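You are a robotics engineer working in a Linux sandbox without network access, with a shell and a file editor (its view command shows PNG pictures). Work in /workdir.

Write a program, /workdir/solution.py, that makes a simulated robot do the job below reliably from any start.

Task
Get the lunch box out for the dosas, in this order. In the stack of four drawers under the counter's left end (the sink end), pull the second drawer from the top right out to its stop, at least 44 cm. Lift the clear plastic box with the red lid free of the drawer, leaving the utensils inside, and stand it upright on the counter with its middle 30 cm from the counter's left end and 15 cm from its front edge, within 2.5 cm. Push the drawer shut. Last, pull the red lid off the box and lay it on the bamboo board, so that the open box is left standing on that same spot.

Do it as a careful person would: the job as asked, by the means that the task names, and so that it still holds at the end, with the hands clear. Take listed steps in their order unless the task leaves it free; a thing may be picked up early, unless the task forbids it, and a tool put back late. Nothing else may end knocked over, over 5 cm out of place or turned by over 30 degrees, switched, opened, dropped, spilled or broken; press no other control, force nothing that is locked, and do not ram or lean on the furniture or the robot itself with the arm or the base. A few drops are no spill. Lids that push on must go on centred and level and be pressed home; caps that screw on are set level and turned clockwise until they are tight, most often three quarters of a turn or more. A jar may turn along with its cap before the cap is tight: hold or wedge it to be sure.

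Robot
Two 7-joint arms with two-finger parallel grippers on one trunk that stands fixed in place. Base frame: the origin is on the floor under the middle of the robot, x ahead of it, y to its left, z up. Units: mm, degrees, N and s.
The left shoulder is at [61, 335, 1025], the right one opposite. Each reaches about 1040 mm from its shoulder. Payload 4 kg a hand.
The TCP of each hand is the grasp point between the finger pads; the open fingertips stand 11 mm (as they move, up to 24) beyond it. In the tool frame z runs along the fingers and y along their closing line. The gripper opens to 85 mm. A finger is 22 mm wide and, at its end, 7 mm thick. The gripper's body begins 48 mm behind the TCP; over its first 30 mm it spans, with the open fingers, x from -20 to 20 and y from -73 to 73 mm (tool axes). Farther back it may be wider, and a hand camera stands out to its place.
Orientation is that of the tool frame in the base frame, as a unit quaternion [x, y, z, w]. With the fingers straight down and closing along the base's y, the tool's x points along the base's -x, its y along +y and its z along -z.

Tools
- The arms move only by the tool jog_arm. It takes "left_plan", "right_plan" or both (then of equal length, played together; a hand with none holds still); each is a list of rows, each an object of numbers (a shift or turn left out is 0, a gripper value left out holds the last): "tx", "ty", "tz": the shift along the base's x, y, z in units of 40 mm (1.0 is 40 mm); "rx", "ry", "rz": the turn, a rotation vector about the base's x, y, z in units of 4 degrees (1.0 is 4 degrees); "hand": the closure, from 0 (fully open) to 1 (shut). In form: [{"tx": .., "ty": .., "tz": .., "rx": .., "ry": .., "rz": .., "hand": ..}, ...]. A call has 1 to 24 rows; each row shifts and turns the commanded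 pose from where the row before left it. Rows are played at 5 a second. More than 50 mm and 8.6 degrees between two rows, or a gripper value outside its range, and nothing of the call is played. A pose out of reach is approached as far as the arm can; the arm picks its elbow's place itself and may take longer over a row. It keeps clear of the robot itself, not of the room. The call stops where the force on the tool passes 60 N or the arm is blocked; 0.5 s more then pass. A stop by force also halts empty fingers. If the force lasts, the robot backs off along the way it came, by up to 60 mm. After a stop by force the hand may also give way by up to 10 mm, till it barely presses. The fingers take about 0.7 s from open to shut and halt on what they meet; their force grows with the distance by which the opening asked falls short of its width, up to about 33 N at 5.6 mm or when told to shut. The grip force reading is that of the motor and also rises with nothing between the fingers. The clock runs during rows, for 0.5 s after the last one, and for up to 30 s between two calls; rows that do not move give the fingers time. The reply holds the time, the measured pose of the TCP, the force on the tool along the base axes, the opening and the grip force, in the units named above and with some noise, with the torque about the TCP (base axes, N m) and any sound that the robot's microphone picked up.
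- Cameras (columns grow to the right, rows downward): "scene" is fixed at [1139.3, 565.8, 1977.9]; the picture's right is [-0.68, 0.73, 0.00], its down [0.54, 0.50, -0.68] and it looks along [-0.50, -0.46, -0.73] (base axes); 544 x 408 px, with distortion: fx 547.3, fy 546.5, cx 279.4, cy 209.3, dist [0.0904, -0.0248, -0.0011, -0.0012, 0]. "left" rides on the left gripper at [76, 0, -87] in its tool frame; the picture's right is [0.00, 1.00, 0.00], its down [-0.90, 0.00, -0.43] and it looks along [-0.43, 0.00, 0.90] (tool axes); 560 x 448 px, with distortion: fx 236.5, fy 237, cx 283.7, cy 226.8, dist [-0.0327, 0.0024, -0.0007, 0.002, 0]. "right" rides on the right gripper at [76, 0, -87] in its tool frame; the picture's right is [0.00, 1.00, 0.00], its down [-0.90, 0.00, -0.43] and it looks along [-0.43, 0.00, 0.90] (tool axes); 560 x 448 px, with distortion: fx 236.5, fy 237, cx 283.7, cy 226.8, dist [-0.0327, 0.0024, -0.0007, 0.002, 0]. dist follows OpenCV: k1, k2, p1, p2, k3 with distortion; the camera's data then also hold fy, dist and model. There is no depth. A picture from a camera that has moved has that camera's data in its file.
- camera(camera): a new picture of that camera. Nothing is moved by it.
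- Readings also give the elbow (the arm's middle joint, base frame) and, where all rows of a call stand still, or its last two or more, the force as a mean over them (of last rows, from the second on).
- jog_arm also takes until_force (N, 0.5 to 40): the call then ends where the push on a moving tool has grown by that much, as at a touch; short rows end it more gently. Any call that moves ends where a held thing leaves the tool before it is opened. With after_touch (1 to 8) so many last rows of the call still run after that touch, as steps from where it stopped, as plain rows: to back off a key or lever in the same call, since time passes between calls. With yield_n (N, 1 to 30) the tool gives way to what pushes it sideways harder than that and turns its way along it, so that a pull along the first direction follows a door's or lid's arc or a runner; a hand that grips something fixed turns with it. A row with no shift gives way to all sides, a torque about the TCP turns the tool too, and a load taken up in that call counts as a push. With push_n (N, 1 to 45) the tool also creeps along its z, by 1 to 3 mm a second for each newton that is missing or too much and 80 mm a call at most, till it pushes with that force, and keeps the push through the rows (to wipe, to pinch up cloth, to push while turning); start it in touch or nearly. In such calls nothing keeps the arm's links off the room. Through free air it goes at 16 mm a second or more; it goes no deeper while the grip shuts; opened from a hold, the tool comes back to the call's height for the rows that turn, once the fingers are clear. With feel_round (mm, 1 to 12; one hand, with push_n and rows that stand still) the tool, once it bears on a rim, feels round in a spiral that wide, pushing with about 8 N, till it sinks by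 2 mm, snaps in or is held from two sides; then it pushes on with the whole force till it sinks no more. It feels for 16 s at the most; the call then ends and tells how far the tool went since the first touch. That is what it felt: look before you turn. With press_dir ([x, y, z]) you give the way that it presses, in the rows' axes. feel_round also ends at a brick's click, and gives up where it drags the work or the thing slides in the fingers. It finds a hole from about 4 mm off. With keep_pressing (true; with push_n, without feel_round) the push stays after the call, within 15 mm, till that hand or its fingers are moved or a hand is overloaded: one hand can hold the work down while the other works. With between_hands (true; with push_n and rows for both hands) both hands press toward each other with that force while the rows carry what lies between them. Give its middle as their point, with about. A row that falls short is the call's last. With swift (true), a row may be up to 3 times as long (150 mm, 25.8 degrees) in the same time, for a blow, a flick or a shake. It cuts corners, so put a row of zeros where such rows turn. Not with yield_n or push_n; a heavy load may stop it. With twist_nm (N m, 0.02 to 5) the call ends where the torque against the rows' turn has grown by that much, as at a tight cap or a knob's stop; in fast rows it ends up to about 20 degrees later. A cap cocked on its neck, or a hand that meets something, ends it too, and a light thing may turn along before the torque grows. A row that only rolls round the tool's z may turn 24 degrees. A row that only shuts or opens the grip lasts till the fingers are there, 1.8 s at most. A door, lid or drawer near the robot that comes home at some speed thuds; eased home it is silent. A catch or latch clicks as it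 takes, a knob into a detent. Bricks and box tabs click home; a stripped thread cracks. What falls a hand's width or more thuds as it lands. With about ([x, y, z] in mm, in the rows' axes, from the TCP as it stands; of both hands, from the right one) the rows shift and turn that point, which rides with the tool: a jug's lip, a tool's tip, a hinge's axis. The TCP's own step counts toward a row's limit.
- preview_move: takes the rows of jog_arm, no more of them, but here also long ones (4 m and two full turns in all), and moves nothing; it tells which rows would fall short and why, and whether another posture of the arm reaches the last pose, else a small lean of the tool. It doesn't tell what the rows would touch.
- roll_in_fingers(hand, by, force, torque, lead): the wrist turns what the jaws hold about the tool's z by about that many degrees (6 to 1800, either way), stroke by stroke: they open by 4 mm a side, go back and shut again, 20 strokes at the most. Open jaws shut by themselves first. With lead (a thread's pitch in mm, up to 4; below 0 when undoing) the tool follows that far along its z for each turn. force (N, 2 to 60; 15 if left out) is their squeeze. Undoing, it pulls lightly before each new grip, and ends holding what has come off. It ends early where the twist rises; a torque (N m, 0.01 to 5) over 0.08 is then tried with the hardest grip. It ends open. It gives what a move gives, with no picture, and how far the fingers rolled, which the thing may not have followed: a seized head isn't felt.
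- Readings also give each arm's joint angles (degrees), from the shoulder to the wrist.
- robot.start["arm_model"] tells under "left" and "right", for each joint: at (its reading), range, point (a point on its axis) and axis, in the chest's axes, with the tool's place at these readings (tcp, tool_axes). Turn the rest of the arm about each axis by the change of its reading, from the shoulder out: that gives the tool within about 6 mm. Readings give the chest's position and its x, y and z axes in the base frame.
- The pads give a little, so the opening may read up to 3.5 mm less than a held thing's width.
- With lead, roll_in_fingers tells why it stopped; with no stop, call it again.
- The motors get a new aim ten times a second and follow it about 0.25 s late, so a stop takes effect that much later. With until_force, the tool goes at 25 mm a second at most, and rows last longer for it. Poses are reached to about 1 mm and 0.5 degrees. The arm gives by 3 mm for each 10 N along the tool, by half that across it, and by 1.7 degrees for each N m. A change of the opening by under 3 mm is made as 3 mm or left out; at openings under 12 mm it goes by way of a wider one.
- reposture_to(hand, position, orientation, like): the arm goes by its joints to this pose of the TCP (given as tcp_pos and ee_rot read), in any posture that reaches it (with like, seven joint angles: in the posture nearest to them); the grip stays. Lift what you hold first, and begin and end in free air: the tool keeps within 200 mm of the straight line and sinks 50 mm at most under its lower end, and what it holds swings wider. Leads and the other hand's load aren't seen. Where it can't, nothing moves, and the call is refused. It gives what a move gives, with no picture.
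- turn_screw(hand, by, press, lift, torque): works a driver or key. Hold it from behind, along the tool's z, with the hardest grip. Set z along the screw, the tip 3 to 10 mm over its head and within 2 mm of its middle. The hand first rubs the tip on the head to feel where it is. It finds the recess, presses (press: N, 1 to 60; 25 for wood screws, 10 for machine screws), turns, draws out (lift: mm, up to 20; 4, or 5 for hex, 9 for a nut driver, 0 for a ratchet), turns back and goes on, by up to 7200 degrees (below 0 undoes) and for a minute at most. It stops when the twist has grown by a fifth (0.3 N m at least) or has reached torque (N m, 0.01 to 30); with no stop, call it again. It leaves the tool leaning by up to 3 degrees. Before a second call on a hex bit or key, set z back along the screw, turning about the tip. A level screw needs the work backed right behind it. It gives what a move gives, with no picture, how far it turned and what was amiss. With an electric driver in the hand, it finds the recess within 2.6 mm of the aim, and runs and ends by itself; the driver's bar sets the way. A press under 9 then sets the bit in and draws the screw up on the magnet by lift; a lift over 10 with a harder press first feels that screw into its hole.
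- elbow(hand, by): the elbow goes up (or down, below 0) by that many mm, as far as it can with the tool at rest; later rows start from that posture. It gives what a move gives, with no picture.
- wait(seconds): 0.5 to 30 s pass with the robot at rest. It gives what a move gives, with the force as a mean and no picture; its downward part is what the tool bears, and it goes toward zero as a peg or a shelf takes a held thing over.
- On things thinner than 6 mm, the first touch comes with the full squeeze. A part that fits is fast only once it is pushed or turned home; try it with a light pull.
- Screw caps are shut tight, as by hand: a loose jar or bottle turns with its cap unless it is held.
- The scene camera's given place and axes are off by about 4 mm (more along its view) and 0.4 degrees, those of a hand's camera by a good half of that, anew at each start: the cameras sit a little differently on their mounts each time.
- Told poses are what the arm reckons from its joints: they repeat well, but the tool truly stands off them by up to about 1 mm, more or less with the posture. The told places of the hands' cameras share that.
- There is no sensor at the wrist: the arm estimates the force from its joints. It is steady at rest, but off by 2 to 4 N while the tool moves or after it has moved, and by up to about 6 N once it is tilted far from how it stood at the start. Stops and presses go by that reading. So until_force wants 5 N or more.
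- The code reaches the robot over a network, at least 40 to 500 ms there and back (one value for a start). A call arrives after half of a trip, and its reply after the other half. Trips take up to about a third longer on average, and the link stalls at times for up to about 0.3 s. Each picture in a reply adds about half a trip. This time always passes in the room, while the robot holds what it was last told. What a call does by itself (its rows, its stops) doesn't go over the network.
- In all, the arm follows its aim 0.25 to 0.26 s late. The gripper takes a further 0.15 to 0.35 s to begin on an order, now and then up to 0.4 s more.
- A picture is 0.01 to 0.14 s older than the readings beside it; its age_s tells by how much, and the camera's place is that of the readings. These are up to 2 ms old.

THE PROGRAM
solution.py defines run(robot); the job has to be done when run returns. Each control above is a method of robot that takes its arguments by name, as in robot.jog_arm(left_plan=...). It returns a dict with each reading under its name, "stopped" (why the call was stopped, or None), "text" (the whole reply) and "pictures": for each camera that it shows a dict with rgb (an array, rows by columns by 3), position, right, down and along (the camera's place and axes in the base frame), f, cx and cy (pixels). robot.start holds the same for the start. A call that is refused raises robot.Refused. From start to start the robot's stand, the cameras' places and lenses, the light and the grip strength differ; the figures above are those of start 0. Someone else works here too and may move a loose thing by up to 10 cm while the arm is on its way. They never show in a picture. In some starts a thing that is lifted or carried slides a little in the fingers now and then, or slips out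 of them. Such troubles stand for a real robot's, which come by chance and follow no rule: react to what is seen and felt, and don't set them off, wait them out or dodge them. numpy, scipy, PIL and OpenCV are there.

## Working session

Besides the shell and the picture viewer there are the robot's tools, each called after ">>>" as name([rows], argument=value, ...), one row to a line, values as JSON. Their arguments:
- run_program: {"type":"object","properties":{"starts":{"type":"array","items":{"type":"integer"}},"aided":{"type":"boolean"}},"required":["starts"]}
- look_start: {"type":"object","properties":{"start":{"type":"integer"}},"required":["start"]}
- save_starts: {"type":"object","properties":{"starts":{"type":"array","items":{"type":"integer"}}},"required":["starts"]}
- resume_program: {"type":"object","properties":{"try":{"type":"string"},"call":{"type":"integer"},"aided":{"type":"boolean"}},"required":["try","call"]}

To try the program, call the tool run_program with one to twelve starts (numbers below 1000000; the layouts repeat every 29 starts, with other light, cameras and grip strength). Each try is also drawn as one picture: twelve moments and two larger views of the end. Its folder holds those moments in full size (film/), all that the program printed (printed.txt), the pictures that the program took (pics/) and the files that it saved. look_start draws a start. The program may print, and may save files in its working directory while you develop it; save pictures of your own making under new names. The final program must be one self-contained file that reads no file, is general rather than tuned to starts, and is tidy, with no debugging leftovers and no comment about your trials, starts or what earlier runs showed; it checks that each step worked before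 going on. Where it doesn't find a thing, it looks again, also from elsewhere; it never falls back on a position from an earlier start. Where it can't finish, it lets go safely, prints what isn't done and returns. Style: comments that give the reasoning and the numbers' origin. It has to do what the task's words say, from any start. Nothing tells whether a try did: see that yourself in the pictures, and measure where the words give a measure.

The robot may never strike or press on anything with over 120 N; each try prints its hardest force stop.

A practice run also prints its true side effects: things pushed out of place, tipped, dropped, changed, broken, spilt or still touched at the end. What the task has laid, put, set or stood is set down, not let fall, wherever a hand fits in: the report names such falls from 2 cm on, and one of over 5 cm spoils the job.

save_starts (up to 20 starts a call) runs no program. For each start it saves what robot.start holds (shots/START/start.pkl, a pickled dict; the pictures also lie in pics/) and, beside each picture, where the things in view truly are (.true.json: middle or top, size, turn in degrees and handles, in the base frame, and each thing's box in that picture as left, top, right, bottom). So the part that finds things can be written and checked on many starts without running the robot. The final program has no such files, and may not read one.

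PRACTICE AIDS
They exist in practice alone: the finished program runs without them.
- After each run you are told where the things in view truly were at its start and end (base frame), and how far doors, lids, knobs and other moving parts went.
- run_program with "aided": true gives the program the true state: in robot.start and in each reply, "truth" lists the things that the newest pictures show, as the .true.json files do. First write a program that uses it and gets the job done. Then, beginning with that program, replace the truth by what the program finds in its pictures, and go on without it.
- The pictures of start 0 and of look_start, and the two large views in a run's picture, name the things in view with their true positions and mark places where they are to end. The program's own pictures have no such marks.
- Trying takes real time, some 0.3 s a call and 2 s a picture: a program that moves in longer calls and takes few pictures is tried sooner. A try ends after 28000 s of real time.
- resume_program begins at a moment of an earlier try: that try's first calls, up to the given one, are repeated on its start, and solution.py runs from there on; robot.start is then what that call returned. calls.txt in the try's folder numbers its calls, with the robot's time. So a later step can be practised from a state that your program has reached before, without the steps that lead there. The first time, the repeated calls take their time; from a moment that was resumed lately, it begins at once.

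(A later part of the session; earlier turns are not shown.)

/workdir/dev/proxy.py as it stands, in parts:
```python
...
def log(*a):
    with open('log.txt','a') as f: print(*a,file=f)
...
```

```bash
cd /workdir; cat > dev/lg.sh <<'EOF'
#!/bin/bash
# lg.sh run from to
awk -v a=$2 -v b=$3 '{ if ($1+0>0) n=$1+0; if (n>=a && n<=b) print }' runs/$1/log.txt | grep -v ' camera ' | sed -E 's/>[a-z_]+:[0-9]+//g; s/the force on the tool changed.*/touch/; s/ q \[.*\] / /' | cut -c1-${4:-170}
EOF
chmod +x dev/lg.sh; dev/lg.sh 024_start125 69 95; echo; dev/lg.sh 024_start126 66 80; ls runs/024_start125/pics | tail -5
```

```text
69 t130 open_to:449 R [702.8, -237.2, 990.7] F [-0.3, 1.6, 2.0] w 12.2 
70 t132 hold_box:693 L [620.5, -160.9, 947.0] F [-1.0, 0.2, -0.8] w 85.1 
71 t133 hold_box:694 L [659.3, -173.4, 924.0] F [-1.3, -0.4, 0.7] w 85.1 
72 t137 hold_box:695 L [714.9, -194.5, 921.2] F [-0.3, 0.1, 0.2] w 85.1 {'until_force': 6}
73 t138 open_to:449 L [713.7, -195.5, 921.3] F [-2.3, -1.3, 0.0] w 77.4 
74 t141 press_down:456 L [714.4, -196.0, 921.2] F [-10.3, 5.5, 19.5] w 77.4 {'push_n': 20}
75 t143 peel:718 R [702.7, -237.7, 1005.6] F [3.5, -0.3, -1.5] w 12.2 
      ! ['heard: pop']
76 t144 peel:720 R [702.7, -237.2, 1026.7] F [-0.3, 0.4, -0.3] w 12.2 
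77 t146 press_down:456 L [715.9, -196.6, 920.7] F [-1.8, -1.9, 5.5] w 77.1 {'push_n': 5}
78 t148 open_to:449 L [715.9, -196.5, 920.5] F [0.6, 0.4, 0.7] w 85.1 
79 t150 leave_box:703 L [653.7, -172.2, 921.4] F [0.0, -0.3, -0.9] w 85.1 
80 t152 park_left:707 L [518.0, -120.5, 1043.3] F [0.6, -0.5, -0.5] w 85.1 
81 t155 carry:647 R [507.6, -389.2, 1022.3] F [0.6, 0.2, -0.5] w 12.2 
82 t158 carry:647 R [393.4, -587.7, 1105.6] F [1.4, 1.3, -0.1] w 12.2 
84 t160 carry:647 R [524.3, -665.1, 1024.8] F [-1.1, 1.3, 1.0] w 12.2 
      ! ['right hand out of reach, approached as far as the arm can: row 8 (row 8: joint 1 at its end (1 is at the shoulder); short by 10.0 mm and 0.0 degrees)']
85 t161 set_down:654 R [528.1, -665.7, 1021.2] F [0.0, 1.7, 0.8] w 12.2 {'until_force': 5.0}
      ! ['right hand out of reach, approached as far as the arm can: row 3 (row 3: joint 1 at its end (1 is at the shoulder); short by 4.0 mm and 0.0 degrees)']
86 t163 set_down:654 R [532.3, -666.2, 1014.1] F [1.0, 0.5, -0.1] w 12.2 {'until_force': 5.0}
      ! ['right hand out of reach, approached as far as the arm can: row 4 (row 4: joint 1 at its end (1 is at the shoulder); short by 4.0 mm and 0.0 degrees)']
87 t166 let_go:800 R [532.6, -666.9, 967.3] F [0.5, 0.5, 2.2] w 12.2 {'until_force': 5.0}
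      ! ["stopped in row 12 (right hand): touch
88 t167 open_to:449 R [532.6, -666.9, 967.1] F [1.2, 0.5, 1.1] w 33.9 
89 t171 let_go:803 R [510.6, -652.4, 1031.9] F [0.4, -0.1, -2.1] w 33.9 {'until_force': 10}
90 t172 open_to:449 L [518.3, -120.9, 1043.1] F [-1.0, -0.6, -0.3] w 85.1 
91 t175 let_go:803 L [456.4, -98.1, 1068.6] F [1.0, -1.0, -0.4] w 85.1 {'until_force': 10}

66 t126 take_rim:629 R [747.6, -102.7, 1009.1] F [1.3, -0.2, -1.2] w 33.6 
67 t129 take_rim:630 R [747.9, -102.5, 988.9] F [1.1, 1.5, 1.2] w 33.6 {'until_force': 5.0}
      ! ["stopped in row 13 (right hand): touch
68 t130 take_rim:633 R [747.9, -102.6, 989.7] F [0.8, 1.7, 0.3] w 33.6 
69 t132 open_to:449 R [748.0, -102.6, 990.1] F [0.8, 2.0, 0.8] w 12.0 
70 t133 hold_box:693 L [654.9, -41.0, 945.6] F [-0.8, -3.3, -0.2] w 84.8 
71 t134 hold_box:694 L [691.7, -50.4, 923.9] F [-1.5, -1.9, -1.0] w 84.8 
72 t138 hold_box:695 L [751.3, -60.3, 922.7] F [0.4, -0.2, -3.0] w 84.8 {'until_force': 6}
73 t140 open_to:449 L [751.0, -60.2, 923.1] F [-1.0, -0.7, -0.1] w 77.6 
74 t142 press_down:456 L [751.4, -60.3, 922.8] F [-8.1, 3.6, 20.3] w 77.6 {'push_n': 20}
75 t144 peel:718 R [747.6, -102.5, 1006.0] F [3.8, 0.8, -2.2] w 12.0 
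      ! ['heard: pop']
76 t146 peel:720 R [747.6, -102.7, 1026.3] F [0.0, 0.5, -2.0] w 12.0 
77 t149 press_down:456 L [752.4, -61.0, 922.6] F [-0.2, -2.6, 5.8] w 77.6 {'push_n': 5}
78 t150 open_to:449 L [752.3, -60.8, 922.3] F [0.6, -2.6, -2.0] w 85.1 
79 t152 leave_box:703 L [688.0, -49.0, 923.6] F [0.6, -2.3, -1.0] w 85.1 
80 t154 park_left:707 L [544.9, -22.8, 1043.5] F [1.6, -0.4, 0.4] w 85.1 
080_right.png
082_right.json
082_right.png
104_right.json
104_right.png
```

View /workdir/runs/024_start125/film.png

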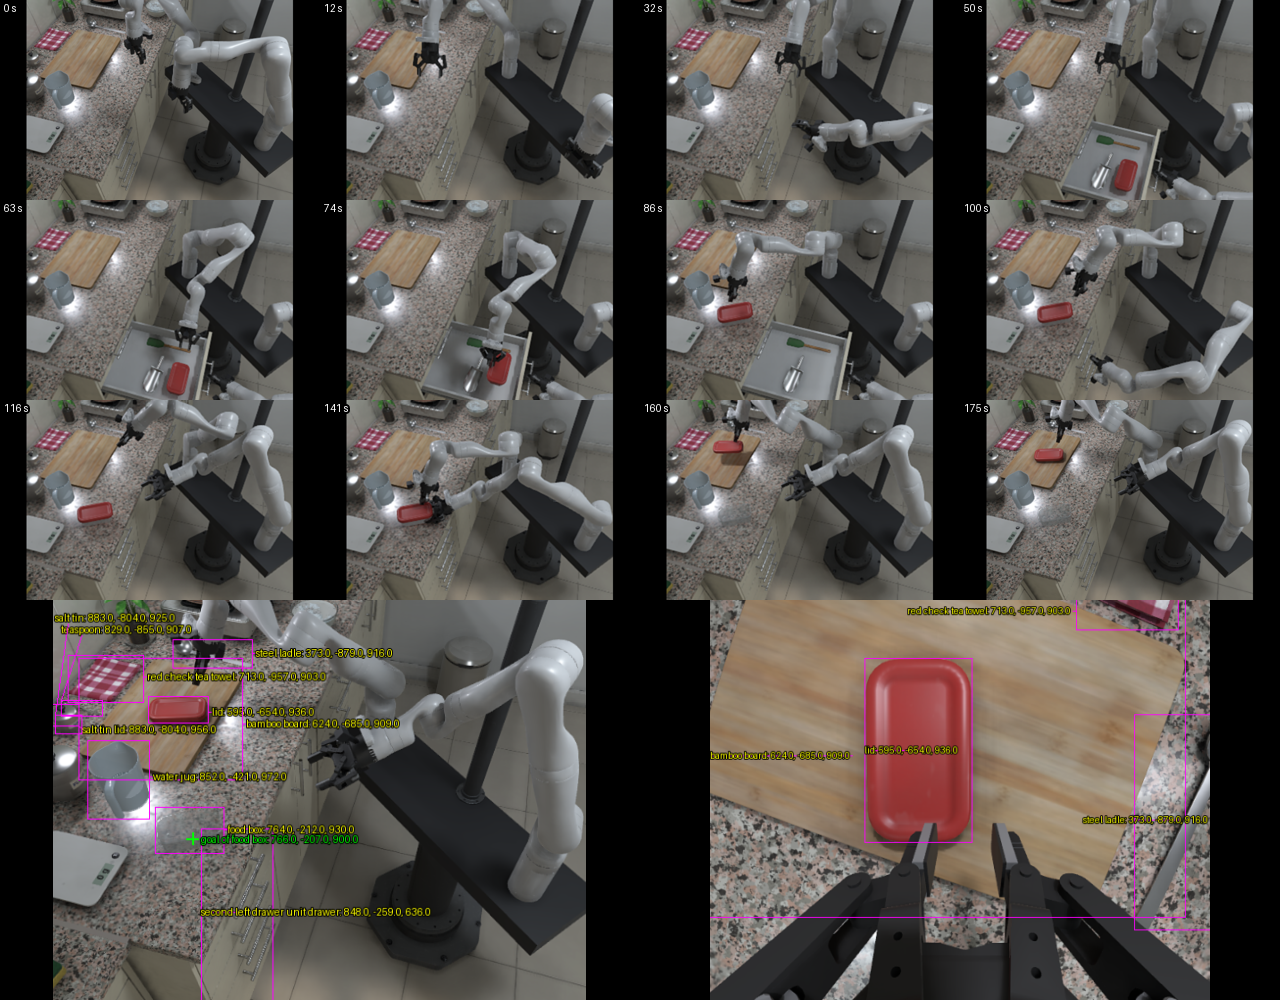

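```bash
cd /workdir; grep -E ' R \[' runs/024_start125/log.txt | sed -E 's/>[a-z_]+:[0-9]+//g; s/ F \[[^]]*\]//; s/\{.*//' | cut -c1-120 | awk 'NR<=8 || NR%2==0 || NR>22'; for d in runs/024_* runs/023_*; do echo -n "$d "; grep -E ' R \[' $d/log.txt | sed -E 's/.* q \[//; s/\].*//' | awk -F', ' '{for(i=1;i<=7;i++){if(NR==3||$i<lo[i])lo[i]=$i; if(NR==3||$i>hi[i])hi[i]=$i}} END{for(i=1;i<=7;i++)printf "%d..%d ",lo[i],hi[i]; print ""}'; done; grep -l 'out of reach' runs/02[34]_*/log.txt
```

```text
2 t5 survey:474 R [454.2, -298.9, 1199.5] w 85.1 q [-38, 30, -86, 63, 33, 111, 146] 
3 t12 swing:443 R [650.1, -200.0, 1169.9] w 85.1 q [-36, 32, -62, 70, 6, 59, 36] 
4 t12 survey:477 R [650.0, -200.0, 1169.9] w 85.1 q [-36, 32, -62, 70, 6, 59, 36] 
6 t14 survey:483 R [637.6, -206.2, 1110.3] w 85.1 q [-38, 26, -58, 87, 5, 42, 26] 
8 t16 survey:483 R [734.0, -102.8, 1080.3] w 85.1 q [-11, 38, -43, 69, 16, 43, 14] 
10 t21 survey:493 R [479.9, -144.3, 1129.5] w 85.1 q [-68, -11, -66, 107, -45, 51, 59] 
25 t56 open_to:449 R [480.0, -144.2, 1129.7] w 33.9 q [-68, -11, -66, 107, -45, 51, 59] 
26 t59 cross_over:608 R [428.4, 43.9, 1051.6] w 33.9 q [-75, -29, -93, 106, -54, 46, 41] 
29 t63 lid_from_above:586 R [443.7, 129.8, 808.8] w 33.9 q [-96, -54, -125, 105, -89, 33, 61] 
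33 t66 take_rim:629 R [567.6, 176.1, 727.8] w 33.9 q [-112, -73, -124, 70, -74, 48, 38] 
35 t70 take_rim:633 R [567.8, 176.4, 707.0] w 33.9 q [-113, -74, -126, 70, -75, 46, 39] 
37 t73 carry:647 R [568.6, 176.1, 736.5] w 12.2 q [-112, -72, -124, 70, -73, 48, 36] 
39 t77 carry:647 R [587.3, 2.7, 1030.2] w 12.2 q [-118, -43, -111, 74, -55, 72, 44] 
41 t84 set_down:654 R [747.0, -253.4, 991.0] w 12.2 q [-144, -58, -102, 58, -57, 76, 0] 
43 t86 leave_rim:643 R [747.0, -253.5, 1041.0] w 33.6 q [-146, -56, -101, 50, -55, 82, -3] 
44 t87 open_to:449 R [746.9, -253.9, 1041.1] w 33.9 q [-146, -56, -101, 50, -55, 82, -3] 
45 t89 lid_from_above:586 R [644.0, -168.8, 1094.1] w 33.9 q [-118, -49, -88, 71, -48, 73, -5] 
55 t105 cross_over:607 R [643.7, -169.2, 1181.4] w 33.9 q [-124, -44, -88, 56, -45, 86, -10] 
56 t107 cross_over:608 R [494.0, -367.0, 1180.3] w 33.9 q [-105, -45, -60, 92, -33, 71, -12] 
61 t117 open_to:449 R [494.0, -367.0, 1180.3] w 33.9 q [-105, -45, -60, 91, -32, 71, -12] 
62 t119 lid_from_above:586 R [645.0, -170.0, 1093.2] w 33.9 q [-118, -48, -91, 72, -45, 71, -7] 
64 t121 take_rim:624 R [702.3, -235.5, 1051.0] w 33.9 q [-138, -51, -101, 60, -50, 79, -2] 
66 t123 take_rim:629 R [702.5, -236.9, 1009.8] w 33.9 q [-137, -53, -102, 66, -52, 74, 0] 
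67 t126 take_rim:630 R [702.3, -236.7, 989.2] w 33.9 q [-136, -54, -102, 69, -53, 71, 2] 
68 t127 take_rim:633 R [703.3, -237.8, 990.1] w 33.9 q [-137, -54, -102, 68, -53, 71, 2] 
69 t130 open_to:449 R [702.8, -237.2, 990.7] w 12.2 q [-137, -54, -102, 68, -53, 71, 2] 
75 t143 peel:718 R [702.7, -237.7, 1005.6] w 12.2 q [-137, -54, -102, 67, -53, 73, 1] 
76 t144 peel:720 R [702.7, -237.2, 1026.7] w 12.2 q [-137, -52, -101, 64, -52, 76, 0] 
81 t155 carry:647 R [507.6, -389.2, 1022.3] w 12.2 q [-124, -34, -86, 105, -43, 60, 23] 
82 t158 carry:647 R [393.4, -587.7, 1105.6] w 12.2 q [-143, -16, -81, 99, -29, 65, 36] 
84 t160 carry:647 R [524.3, -665.1, 1024.8] w 12.2 q [-175, -49, -90, 86, -66, 79, 52] 
85 t161 set_down:654 R [528.1, -665.7, 1021.2] w 12.2 q [-176, -50, -89, 85, -68, 80, 53] 
86 t163 set_down:654 R [532.3, -666.2, 1014.1] w 12.2 q [-175, -49, -91, 86, -67, 77, 53] 
87 t166 let_go:800 R [532.6, -666.9, 967.3] w 12.2 q [-176, -53, -93, 91, -71, 74, 57] 
88 t167 open_to:449 R [532.6, -666.9, 967.1] w 33.9 q [-176, -53, -93, 91, -71, 74, 57] 
89 t171 let_go:803 R [510.6, -652.4, 1031.9] w 33.9 q [-172, -47, -88, 89, -65, 78, 54] 
runs/024_start116 -144..-10 -74..36 -127..-42 55..117 -88..35 29..84 -56..59 
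runs/024_start117 -47..50 -7..73 -61..-11 52..111 -27..75 26..84 -92..36 
runs/024_start118 -41..53 1..75 -63..-2 30..106 -4..58 19..83 -85..36 
runs/024_start119 -43..52 4..74 -66..-6 26..108 -4..55 17..84 -81..36 
runs/024_start120 -36..57 0..77 -62..5 28..103 -4..56 21..85 -86..35 
runs/024_start121 -48..57 -1..72 -75..-8 45..111 -22..64 17..82 -86..36 
runs/024_start122 -45..51 4..72 -73..-7 33..111 -8..57 13..84 -79..36 
runs/024_start123 -36..57 0..77 -61..4 29..103 -4..56 22..85 -87..36 
runs/024_start124 -37..55 2..74 -68..-6 33..108 -5..60 18..85 -83..35 
runs/024_start125 -176..-11 -74..38 -126..-43 50..117 -89..16 31..86 -12..64 
runs/024_start126 -38..50 4..76 -61..2 27..104 -2..52 18..86 -82..36 
runs/024_start127 -51..54 -4..72 -73..-15 47..112 -31..73 18..83 -86..44 
runs/023_start101 -92..55 -28..79 -97..-9 32..108 -10..56 25..85 -90..35 
runs/023_start104 -36..54 7..75 -61..8 25..101 -4..47 20..91 -79..35 
runs/023_start110 -139..-3 -74..38 -134..-42 52..114 -80..29 25..83 -20..52 
runs/024_start125/log.txt
```

```bash
cd /workdir; wc -l dev/sol.py dev/proxy.py; cat dev/sol.py
```

```text
  821 dev/sol.py
   41 dev/proxy.py
  862 total
"""Fetch the lunch box from the second drawer, stand it on the counter, shut the drawer and take the lid off.

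The right hand surveys the counter and carries the box and the lid, both by the lid's rim: the lid is wider than the
jaws open. The left hand works the drawer and holds the box down while the lid is pulled off. Places come from the hand
cameras, which are good to about 5 mm; every height that matters is then found by touch. Units: mm, degrees, N.
"""
import cv2
import numpy as np
from scipy import ndimage
from scipy.optimize import least_squares
from scipy.signal import find_peaks
from scipy.spatial.transform import Rotation

UP = np.array([0.0, 0.0, 1.0])

# The robot, from its data sheet and arm model.
RIGHT_SHOULDER = np.array([61.0, -335.0, 1025.0])
WRIST_BEHIND_TCP = 310.0
WRIST_REACH = 710.0       # with the elbow still a little bent
FULL_OPENING = 85.0
NARROW_OPENING = 34.0     # 11 mm of play on each side of a 12 mm bar or rim
FINGER_LENGTH = 23.5      # of nearly shut fingers, beyond the TCP
FINGER_HALF_WIDTH = 11.0

# The task.
LEAST_TRAVEL = 440.0
SPOT_ALONG = 295.0        # the slab ends in a 10 mm joint to the sink's top; 300 mm from the joint's middle
SPOT_DEPTH = 150.0
SPOT_PLAY = 8.0           # the share of the 25 mm that placing may use; the rest is the camera's

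# The things. The lid's place is the middle of its flat panel.
WORKTOP_HEIGHT = 900.0    # the kitchen standard, only to aim the first pictures
BOARD_THICKNESS = 18.0
LID_ON_BOX = 63.0         # the panel above the box's foot
LID_ON_FLAPS = 24.0       # the panel of the loose lid, which stands on its two end flaps
RIM_OFFSET = 43.0         # from the lid's long axis to the middle of its rim, which is 12 wide and 4 above the panel
PEEL_BACK = 48.0          # from the lid's middle to just short of where the rim curves
LID_ROOM = 105.0          # the lid's half length and 20 to spare
BOX_WIDTH = 78.0          # under the lid's skirt
# The lid's outline at its rim, skirt and flaps: level, half length, half width, corner radius.
LID_LAYERS = np.array([[2.0, 84.7, 48.5, 29.0], [-12.0, 83.0, 47.5, 27.5], [-22.0, 81.0, 24.0, 3.0]])


class Trouble(Exception):
    """The job can't go on."""


class Slip(Exception):
    """What a hand held has left its fingers."""


# ---------------------------------------------------------------- geometry

def unit(vector):
    return np.asarray(vector, float) / np.linalg.norm(vector)


def level(vector):
    return unit([vector[0], vector[1], 0.0])


def bearing(degrees):
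    return np.array([np.cos(np.radians(degrees)), np.sin(np.radians(degrees)), 0.0])


def turned(vector, degrees):
    return Rotation.from_euler("z", degrees, degrees=True).apply(vector)


def flat_distance(a, b):
    return np.linalg.norm((a - b)[:2])


def grid(origin, a, a_steps, b, b_steps):
    """Points of a plane: from row to row they step along a, from column to column along b."""
    return origin + np.multiply.outer(a_steps, a)[:, None] + np.multiply.outer(b_steps, b)[None]


def tool_axes(z, x):
    z = unit(z)
    x = unit(x - np.dot(x, z) * z)
    return np.column_stack([x, np.cross(z, x), z])


def leaning(heading, degrees):
    """Fingers that point down, but toward heading by so many degrees; the camera is on top."""
    return tool_axes(heading * np.sin(np.radians(degrees)) - UP * np.cos(np.radians(degrees)), UP)


class Counter:
    """The counter's frame: from the front left corner of its top, along it, out into the room, and up."""

    def __init__(self, corner, out):
        self.corner, self.out, self.along = corner, out, np.cross(UP, out)

    def point(self, along, out, up):
        return self.corner + along * self.along + out * self.out + up * UP

    def offsets(self, points):
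        return (points - self.corner) @ np.column_stack([self.along, self.out, UP])

    def facing(self, dip, swing):
        """Fingers that point at the drawers, dipped, swung along the counter, and closing across a level bar."""
        dip, swing = np.radians([dip, swing])
        square = -self.out * np.cos(dip) - UP * np.sin(dip)
        return tool_axes(square * np.cos(swing) + self.along * np.sin(swing), -self.along)


class Lid:
    """A place of the lid; heading runs along its long axis, away from the right shoulder."""

    def __init__(self, middle, heading):
        self.middle = middle
        self.heading = heading if heading @ (middle - RIGHT_SHOULDER) > 0 else -heading

    def shifted(self, shift):
        return Lid(self.middle + shift, self.heading)


class Pinch:
    """A hold on the right one of the lid's long rims, so far back from its middle, with the hand leaning along it."""

    def __init__(self, back, *places):
        # The steeper the fingers, the more rim they take; they lean only as far as the arm's reach asks.
        self.back = back
        for self.lean in range(22, 46):
            wrists = [place - WRIST_BEHIND_TCP * axes[:, 2] for place, axes in map(self.pose, places)]
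            if np.linalg.norm(np.array(wrists) - RIGHT_SHOULDER, axis=1).max() < WRIST_REACH:
                break

    def pose(self, lid, above=0.0):
        """The TCP's pose at which the fingers' lowest corners are this far above the panel, astride the rim."""
        axes = leaning(lid.heading, self.lean)
        corner = lid.middle + RIM_OFFSET * np.cross(lid.heading, UP) - self.back * lid.heading + above * UP
        return corner - FINGER_LENGTH * axes[:, 2] + FINGER_HALF_WIDTH * axes[:, 0], axes


# ---------------------------------------------------------------- pictures

class View:
    """A picture and its camera. The rows above clear_rows show nothing of the camera's own hand."""

    def __init__(self, picture, fingertip):
        self.rgb = np.asarray(picture["rgb"], np.float32)
        self.place = np.array(picture["position"], float)
        self.axes = np.column_stack([picture["right"], picture["down"], picture["along"]])
        self.lens = np.array([[picture["f"], 0, picture["cx"]], [0, picture["fy"], picture["cy"]], [0, 0, 1.0]])
        self.dist = np.array(picture["dist"], float)
        self.clear_rows = int(self.pixels(fingertip)[1]) - 3
        # In logarithms, contrasts are the same in any light; the 6 keeps the grain of dark parts down.
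        self.colour = np.log(self.rgb + 6)
        self.shade = self.colour[:self.clear_rows].mean(axis=2)

    def pixels(self, points):
        local = (points - self.place) @ self.axes
        x, y = (np.clip(local[..., i] / np.maximum(local[..., 2], 1e-3), -2, 2) for i in (0, 1))
        k1, k2, p1, p2, k3 = self.dist
        r2 = x * x + y * y
        gain = 1 + r2 * (k1 + r2 * (k2 + r2 * k3))
        bent = [x * gain + 2 * p1 * x * y + p2 * (r2 + 2 * x * x), y * gain + p1 * (r2 + 2 * y * y) + 2 * p2 * x * y]
        return np.stack(bent, axis=-1) * np.diag(self.lens)[:2] + self.lens[:2, 2]

    def rays(self, pixels):
        flat = cv2.undistortPoints(np.asarray(pixels, float).reshape(-1, 1, 2), self.lens, self.dist)[:, 0]
        return np.column_stack([flat, np.ones(len(flat))]) @ self.axes.T

    def at_height(self, pixels, height):
        rays = self.rays(pixels)
        return self.place + rays * ((height - self.place[2]) / np.minimum(rays[:, 2], -0.05))[:, None]

    def sample(self, image, points):
        """What image shows at a grid of points, and which of them it covers."""
        where = self.pixels(points).astype(np.float32)
        seen = np.all((where > 1) & (where < np.array(image.shape[1::-1]) - 2), axis=-1)
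        return cv2.remap(image, where, None, cv2.INTER_LINEAR, borderMode=cv2.BORDER_REPLICATE), seen


def blurred(image, sigma):
    return cv2.GaussianBlur(image, (0, 0), sigma)


def largest_patch(mask, least_width):
    disc = cv2.getStructuringElement(cv2.MORPH_ELLIPSE, (least_width, least_width))
    labels = ndimage.label(cv2.morphologyEx(mask.astype(np.uint8), cv2.MORPH_OPEN, disc))[0]
    return labels == 1 + np.argmax(np.bincount(labels.ravel(), minlength=2)[1:])


def outline(mask):
    """The pixels of a mask's outer edge, without those where the picture's border cuts it."""
    contours = cv2.findContours(mask.astype(np.uint8), cv2.RETR_EXTERNAL, cv2.CHAIN_APPROX_NONE)[0]
    pixels = np.vstack([np.zeros((0, 2))] + [contour[:, 0] for contour in contours])
    return pixels[np.all((pixels > 3) & (pixels < np.array(mask.shape[::-1]) - 4), axis=1)]


# ---------------------------------------------------------------- the counter

def outer_line(depths):
    """How many of the outermost depths agree best, and on what; a bump on an edge is outvoted."""
    outer = depths[depths > depths.max() - 50]
    votes = np.sum(np.abs(outer[:, None] - outer) < 4, axis=1)
    return votes.max(), outer[votes.argmax()]


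def rough_counter(view, height):
    """The counter to about 20 mm, from a view toward its left end. The granite is speckled, floor and walls aren't."""
    speckle = ndimage.median_filter(np.abs(blurred(view.shade, 0.8) - blurred(view.shade, 2.5)), 13)
    pixels = outline(largest_patch(speckle > 0.3 * np.percentile(speckle, 90), 17))
    if len(pixels) < 150:
        return None
    points = view.at_height(pixels, height)
    outs = [turned(level(-view.axes[:, 0]), turn) for turn in range(-45, 46)]
    votes, front, out = max(((*outer_line(points @ out), out) for out in outs), key=lambda line: line[0])
    # The sink's top is set back, so a strip just behind the front edge holds no other edge than the left end.
    along, depth = np.cross(UP, out), front - points @ out
    strip = points[(depth > 25) & (depth < 90)]
    if votes < 40 or len(strip) < 20:
        return None
    return Counter(front * out - outer_line(strip @ -along)[1] * along + height * UP, out)


def counter_height(views, rough):
    """The height at which two views show the same speckles at the same places."""
    rises, likeness = np.arange(-60.0, 60.0), []
    for rise in rises:
        points = grid(rough.point(0, 0, rise), rough.along, np.arange(20, 200, 2), rough.out, np.arange(-180, -20, 2))
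        images, seen = zip(*(view.sample(view.shade, points) for view in views))
        first, second = ((image - blurred(image, 4))[seen[0] & seen[1]] for image in images)
        likeness.append(np.corrcoef(first, second)[0, 1] if len(first) > 500 else 0)
    return rough.corner[2] + rises[np.argmax(likeness)] if max(likeness) > 0.4 else None


def granite_edge(view, middle, along, outward):
    """The point near middle where the speckles end. Only changes along the edge count, so its own step doesn't."""
    offsets = np.arange(-25, 25.1, 0.5)
    strip, seen = view.sample(view.shade, grid(middle, along, np.arange(-30, 31), outward, offsets))
    speckle = np.abs(strip - ndimage.gaussian_filter1d(strip, 5, axis=0)).mean(axis=0)
    inside, outside = np.median(speckle[:25]), np.median(speckle[-25:])
    if not seen.all() or inside < 2 * outside:
        return None
    return middle + outward * offsets[np.argmax(np.cumsum(np.sign(speckle - (inside + 3 * outside) / 4)))]


def exact_counter(views, rough):
    """The counter to about 5 mm, from two views from above its top, where its sides are hidden."""
    height = counter_height(views, rough)
    rough = height and rough_counter(views[0], height)
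    if rough is None:
        return None

    def edge(middles, along, outward):
        points = [granite_edge(view, middle, along, outward) for view in views for middle in middles]
        return rough.offsets(np.reshape([point for point in points if point is not None], (-1, 3)))

    front = edge([rough.point(along, 0, 0) for along in range(40, 320, 20)], rough.along, rough.out)
    end = edge([rough.point(0, -depth, 0) for depth in (40, 55, 70)], rough.out, -rough.along)
    if len(front) < 8 or len(end) < 3:
        return None
    slope, offset = least_squares(lambda line: np.polyval(line, front[:, 0]) - front[:, 1], [0, 0], loss="cauchy").x
    along = np.median(end[:, 0] + slope * end[:, 1])
    return Counter(rough.point(along, offset + slope * along, 0), unit(rough.out - slope * rough.along))


# ---------------------------------------------------------------- handles, lid and board

def bars_in(view, counter):
    """The middles of the bar handles from the top down, in the counter's frame, as if they were flush with its edge."""
    drops, alongs = np.arange(50.0, 650.0), np.arange(80.0, 440.0, 2.0)
    # Steel is less yellow than the cream fronts, whether it glints or not.
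    blueness = view.colour[..., 2] - view.colour[..., :2].mean(axis=2)
    steel, seen = view.sample(blueness, grid(counter.corner, -UP, drops, counter.along, alongs))
    steel = blurred((steel - ndimage.median_filter(steel, (61, 1))) * seen, 1.5)
    stroke = np.percentile(steel, 70, axis=1)
    bars = []
    # Peaks nearer than 75 mm to a stronger one are its shadow.
    for row in find_peaks(stroke, height=0.35 * stroke.max(), distance=75)[0]:
        band = slice(max(row - 12, 0), row + 13)
        drop = np.average(drops[band], weights=np.maximum(stroke[band] - stroke[row] / 2, 0))
        covered = alongs[largest_patch(steel[max(row - 3, 0):row + 4].max(axis=0)[None] > stroke[row] / 3, 1)[0]]
        if len(covered) > 50:
            bars.append(np.array([covered.mean(), 0, -drop]))
    return bars


def second_handle(views, counter):
    """The middle of the second of the four bars, where the sight lines from two heights cross."""
    stacks = [bars_in(view, counter) for view in views]
    if any(len(stack) != 4 for stack in stacks):
        return None
    eyes = np.array([counter.offsets(view.place) for view in views])
    sights = np.array([stack[1] for stack in stacks]) - eyes
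    shares = np.linalg.solve(np.column_stack([sights[0, 1:], -sights[1, 1:]]), eyes[1, 1:] - eyes[0, 1:])
    middle = np.mean(eyes + shares[:, None] * sights, axis=0)
    return counter.point(*middle) if abs(middle[1]) < 40 else None


def red_outlines(view):
    """The outlines of red patches. Wood and pink specks fail: their green lies halfway between red and blue."""
    doubled = cv2.resize(blurred(view.rgb[:view.clear_rows], 0.7), None, fx=2, fy=2)
    red, green, blue = np.moveaxis(doubled, 2, 0)
    mask = np.minimum(red - green, red - 2 * green + blue) > 0.33 * (red + 10)
    labels = ndimage.label(mask)[0]
    outlines = []
    for patch in np.flatnonzero(np.bincount(labels.ravel())[1:] > 1200) + 1:
        # Glints and things in front bite into a patch; only what lies on its convex hull is the lid's edge.
        hull = cv2.convexHull(cv2.findNonZero((labels == patch).astype(np.uint8)))
        pixels = [pixel for pixel in outline(labels == patch)[::4] if cv2.pointPolygonTest(hull, pixel, True) < 4]
        outlines.append(np.reshape(pixels, (-1, 2)) / 2 - 0.25)
    return outlines


def lid_misfit(pose, view, rays):
    """By how many pixels the rays miss the outline of a level lid at pose (x, y, z, bearing)."""
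< truncated lines 317-501 >
..._handle(self):
        counter = self.counter
        for along, out in ((250, 200), (285, 230), (215, 180)):
            views = []
            for up, dip in ((-100, 35), (-220, 25)):
                self.left.move(counter.point(along, out, up), counter.facing(dip, 10))
                views.append(self.left.look())
            handle = second_handle(views, counter)
            if handle is not None:
                return handle
        raise Trouble("the four drawer handles were not found")

    def take_handle(self, travel):
        """Takes the bar of the shut drawer; one that may stand out by travel is first pushed in by the fingertips."""
        left, counter = self.left, self.counter
        # Dipped and swung like this, the hand stays clear of the robot's own plate when the drawer is right out.
        axes = counter.facing(40, 28)
        # With the TCP 7 mm short of the bar, the fingertips stay off the front, which is 32 mm behind it.
        grasp = self.handle - 7 * counter.facing(40, 0)[:, 2]
        left.open_to(NARROW_OPENING)
        for distance in (85, 35):
            left.move(grasp + travel * counter.out - distance * axes[:, 2], axes)
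        left.feel(grasp + travel * counter.out, axes, step=5, force=6)
        if travel:
            left.feel(grasp, axes, step=5, force=25)
        left.open_to(0)
        # Giving way centres the jaws on the bar.
        left.play([{}] * 4, yield_n=6)
        return left.holds(12)

    def travel(self):
        return (self.left.place - self.shut_place) @ self.counter.out

    def pull_to_stop(self):
        """Pulls briskly while the stop can't come yet, then feels for it; tells whether the drawer got there."""
        left, out = self.left, self.counter.out
        try:
            left.go(self.shut_place + (LEAST_TRAVEL - 30) * out, step=20, yield_n=8)
            for force in (14, 30):
                if left.feel(left.place + 120 * out, step=5, force=force) and self.travel() > LEAST_TRAVEL + 5:
                    left.move(left.place - 1.5 * out)
                    return left.holds(12)
        except Slip:
            pass
        return False

    def open_drawer(self):
        """Leaves the left hand on the handle, ready to shut the drawer again."""
        left, counter = self.left, self.counter
        left.swing(counter.point(250, 200, 100), counter.facing(35, 10), [-50, 45, -72, 115, -11, 11, -29])
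        self.handle = self.find_handle()
        travel = 0.0
        for _ in range(3):
            held = self.take_handle(travel)
            self.shut_place = left.place
            if held and self.pull_to_stop():
                return
            travel = min(self.travel(), LEAST_TRAVEL)
            self.leave_handle()
            if not held and travel < 10:
                self.handle = self.find_handle()
        raise Trouble("the drawer did not come out to its stop")

    def leave_handle(self):
        self.left.open_to(NARROW_OPENING)
        self.left.move(self.left.place - 85 * self.left.axes[:, 2])

    def shut_drawer(self):
        """Eases the drawer home, and sees that its bar is back where it was."""
        left, out = self.left, self.counter.out
        try:
            left.go(self.shut_place + 30 * out, step=20, yield_n=8)
        except Slip:
            left.go(self.shut_place + 30 * out, step=10, yield_n=8)
        for force in (12, 25, 40):
            left.feel(self.shut_place - 20 * out, force=force)
            if self.travel() > 2:
                continue
            self.leave_handle()
            # The same camera from the same places repeats to a millimetre.
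            if (self.find_handle() - self.handle) @ out < 3:
                return
            self.take_handle(30)
        raise Trouble("the drawer did not shut")

    # ---- finding and pinching the lid

    def lid_from_above(self, rough):
        """Measures the lid from where all of it shows above the fingertips."""
        self.right.move(rough.middle - 125 * rough.heading + 130 * UP, leaning(rough.heading, 30))
        return lid_in(self.right.look(), rough.middle[2], rough)

    def find_lid(self, lookouts, expected=None):
        """Looks where the lid is expected, then from each lookout (a pose, and the height of a lid seen from there)."""
        self.right.open_to(NARROW_OPENING)
        lid = expected and self.lid_from_above(expected)
        for place, axes, height in lookouts:
            if lid:
                break
            self.cross_over(place, axes)
            rough = lid_in(self.right.look(), height)
            lid = rough and self.lid_from_above(rough)
        if not lid:
            raise Trouble("the red lid was not found lying level")
        return lid

    def cross_over(self, place, axes):
        """Takes the empty right hand to a lookout at a height that clears the counter and the box on it."""
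        right, height = self.right, max(place[2], self.counter.corner[2] + 150)
        if right.place[2] < height - 20:
            right.move(np.append(right.place[:2], height))
        right.move(np.append(place[:2], height), axes)
        if place[2] < height:
            right.move(place)

    def drawer_lookouts(self):
        # The box's lid is about as high as the drawer's handle, and a little higher.
        axes, height = leaning(-self.counter.along, 35), self.handle[2] + 25
        return [(self.counter.point(along, out, 40), axes, height) for along, out in ((390, 260), (470, 260), (390, 150))]

    def counter_lookouts(self):
        axes, height = leaning(-self.counter.out, 30), self.counter.corner[2] + 45
        return [(self.counter.point(along, out, 280), axes, height) for along, out in ((420, 60), (650, -100), (280, 80))]

    def take_rim(self, lid, pinch):
        """Pinches the rim and gives the lid's place as it is then held, or None with the hand open above it."""
        right = self.right
        right.move(*pinch.pose(lid, 60))
        # A last look, in case somebody has moved it.
        lid = lid_in(right.look(), lid.middle[2], lid)
        if lid is None or flat_distance(pinch.pose(lid)[0], right.place) > 15:
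            return None
        right.move(*pinch.pose(lid, 22))
        if right.feel(*pinch.pose(lid, -20), step=2):
            touched = lid.shifted((right.place - pinch.pose(lid)[0])[2] * UP)
            # Shutting fingers reach 1.6 mm farther, and must not bear on the panel.
            right.move(right.place + 1.6 * UP)
            right.open_to(0)
            if right.holds(12):
                return touched
        self.leave_rim()
        return None

    def leave_rim(self):
        self.right.open_to(NARROW_OPENING)
        self.carrying = False
        self.right.move(self.right.place + 50 * UP)

    def carry(self, pinch, lid, above=0.0, step=25.0):
        self.carrying = True
        self.right.move(*pinch.pose(lid, above), step=step)
        if self.right.width < 6:
            raise Slip

    def set_down(self, pinch, lid):
        """Lowers what is carried till it stands, lets go and rises."""
        self.carry(pinch, lid, 30)
        if not self.right.feel(*pinch.pose(lid, -25)):
            raise Trouble("nothing took the load where it was to be set down")
        self.leave_rim()

    # ---- the box

    def stand_box(self, expected=None):
        """Moves the shut box, from the drawer or the counter, until it is seen on its spot; gives its lid's place."""
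        counter, spot = self.counter, self.spot
        lookouts = self.counter_lookouts() if expected else self.drawer_lookouts() + self.counter_lookouts()
        for _ in range(7):
            lid = self.find_lid(lookouts, expected)
            in_drawer = lid.middle[2] < counter.corner[2]
            # The heading only has to suit the hands.
            if not in_drawer and flat_distance(lid.middle, spot.middle) < SPOT_PLAY and lid.heading @ spot.heading > 0.99:
                return lid
            # Pinched at the middle of its side, the box hangs level.
            pinch = Pinch(0, lid.shifted(120 * UP if in_drawer else 30 * UP), spot.shifted(30 * UP))
            expected, lid = lid, self.take_rim(lid, pinch)
            if lid is None:
                continue
            try:
                self.carry(pinch, lid, 30, step=8)
                if in_drawer:
                    # Out of the drawer, and above the top by 40 mm before the box comes near its edge.
                    self.carry(pinch, lid, 130, step=20)
                    self.carry(pinch, Lid(counter.point(SPOT_ALONG, 170, LID_ON_BOX), lid.heading), 40)
                self.set_down(pinch, spot)
                expected = spot
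            except Slip:
                print("The box slipped from the fingers; looking for it.")
                self.carrying, expected = False, None
        raise Trouble("the box could not be stood on its spot")

    def hold_box(self, lid):
        """The left hand takes the box's near end, under the lid and under the right hand, which keeps it in line."""
        left, heading = self.left, lid.heading
        # 68 degrees is as flat as the gripper's body clears the counter; its top then clears the lid's flap.
        axes, grasp = leaning(heading, 68), lid.middle - 50 * heading - 42 * UP
        left.move(grasp - 100 * heading + 25 * UP, axes)
        left.move(grasp - 60 * heading + 3 * UP, axes, step=20)
        left.feel(grasp, axes, step=5, force=6)
        if flat_distance(left.place, grasp) > 12:
            return False
        left.open_to(0)
        return left.holds(BOX_WIDTH)

    def leave_box(self, lid):
        self.left.open_to(FULL_OPENING)
        self.left.move(self.left.place - 65 * lid.heading + 8 * UP, step=10)
        self.park_left(lid)

    def park_left(self, lid):
        self.left.move(lid.middle - 260 * lid.heading + 80 * UP, leaning(lid.heading, 68))

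    def peel(self, tug):
        """Pulls the pinched corner up while the left hand presses the box down; tells whether the lid came off."""
        left, right = self.left, self.right
        seated = right.place[2]
        left.press_down(20, keep_pressing=True)
        try:
            # The arm is soft, about 1 N a millimetre, and so far out it can lift little more than 10 N for long:
            # where a slow pull fails, a short tug gives more.
            for rise, rows in ((16, 8), (tug, 1)):
                blocked = right.play([{"tz": rise / 40 / rows}] * rows)
                if right.place[2] > seated + 8:
                    right.move(np.append(right.place[:2], seated + 35), step=8)
                    return True
                if not blocked:
                    right.play([{"tz": -rise / 80}] * 2)
            return False
        finally:
            left.press_down(5)

    def open_box(self):
        """Pulls the lid off the box on its spot; gives the pinch that now holds it, or None if it has slipped since."""
        for tug in (22, 28, 34, 40):
            lid = self.stand_box(self.spot)
            pinch = Pinch(PEEL_BACK, lid.shifted(35 * UP))
            lid = self.take_rim(lid, pinch)
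            if lid is None:
                continue
            try:
                opened = self.hold_box(lid) and self.peel(tug) and self.left.holds(BOX_WIDTH) and self.right.holds(12)
            except Slip:
                opened = False
            if not opened:
                self.leave_rim()
            self.leave_box(lid)
            if opened:
                return pinch, lid
        raise Trouble("the lid did not come off")

    # ---- the lid

    def find_board(self):
        counter = self.counter
        for along, out in ((600, -100), (780, -100), (450, -60)):
            self.cross_over(counter.point(along, out, 280), leaning(-counter.out, 40))
            board = Board(self.right.look(), counter)
            if board.has_room():
                return board
        raise Trouble("the bamboo board was not found")

    def lay_lid(self):
        counter, right = self.counter, self.right
        board = self.find_board()
        self.left.open_to(FULL_OPENING)
        self.left.move(counter.point(250, 200, 100), counter.facing(35, 10))
        self.park_left(self.spot)
        pinch, lid = self.open_box()
        for _ in range(5):
            expected = lid
            try:
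                if pinch:
                    # Low along the free strip behind the front edge, then in toward the board.
                    heading = level(board.middle - RIGHT_SHOULDER)
                    along = counter.offsets(board.middle)[0]
                    self.carry(pinch, Lid(counter.point(along - 150, -150, 95), unit(lid.heading + heading)))
                    # The board may have been moved meanwhile.
                    self.carry(pinch, Lid(board.middle - 200 * heading, heading), 160)
                    again = Board(right.look(), counter)
                    if again.has_room() and again.differs(board):
                        board = again
                    expected = Lid(board.middle + LID_ON_FLAPS * UP, heading)
                    self.set_down(pinch, expected)
            except Slip:
                print("The lid slipped from the fingers; looking for it.")
                self.carrying, expected = False, None
            lid = self.find_lid(self.counter_lookouts(), expected)
            board = self.find_board()
            if board.bears(lid):
                return
            pinch = Pinch(0, lid.shifted(60 * UP), Lid(board.middle + 50 * UP, lid.heading))
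            held = self.take_rim(self.lid_from_above(lid) or lid, pinch)
            if held:
                self.carry(pinch, held, 60, step=10)
            else:
                pinch = None
        raise Trouble("the lid could not be laid on the board")

    # ---- giving up

    def let_go(self):
        """Sets down what is carried on whatever lies below, opens both hands and draws them back."""
        if self.carrying:
            self.right.feel(self.right.place - 330 * UP, step=5)
        for arm in (self.right, self.left):
            arm.open_to(min(arm.width + 22, FULL_OPENING))
            arm.feel(arm.place - 70 * arm.axes[:, 2], step=5, force=10)


def run(robot):
    job = Job(robot)
    steps = [("find the counter", job.survey), ("pull the drawer out", job.open_drawer),
             ("stand the box on the counter", job.stand_box), ("shut the drawer", job.shut_drawer),
             ("pull the lid off and lay it on the board", job.lay_lid)]
    for index, (_, step) in enumerate(steps):
        try:
            step()
        except (Trouble, Slip, robot.Refused) as trouble:
            print(f"Stopped: {trouble}. Not done: " + "; ".join(name for name, _ in steps[index:]) + ".")
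            try:
                job.let_go()
            except (Slip, robot.Refused):
                print("The hands could not be drawn back.")
            return
    print("Done: the open box stands on its spot, the drawer is shut and the lid lies on the board.")
```

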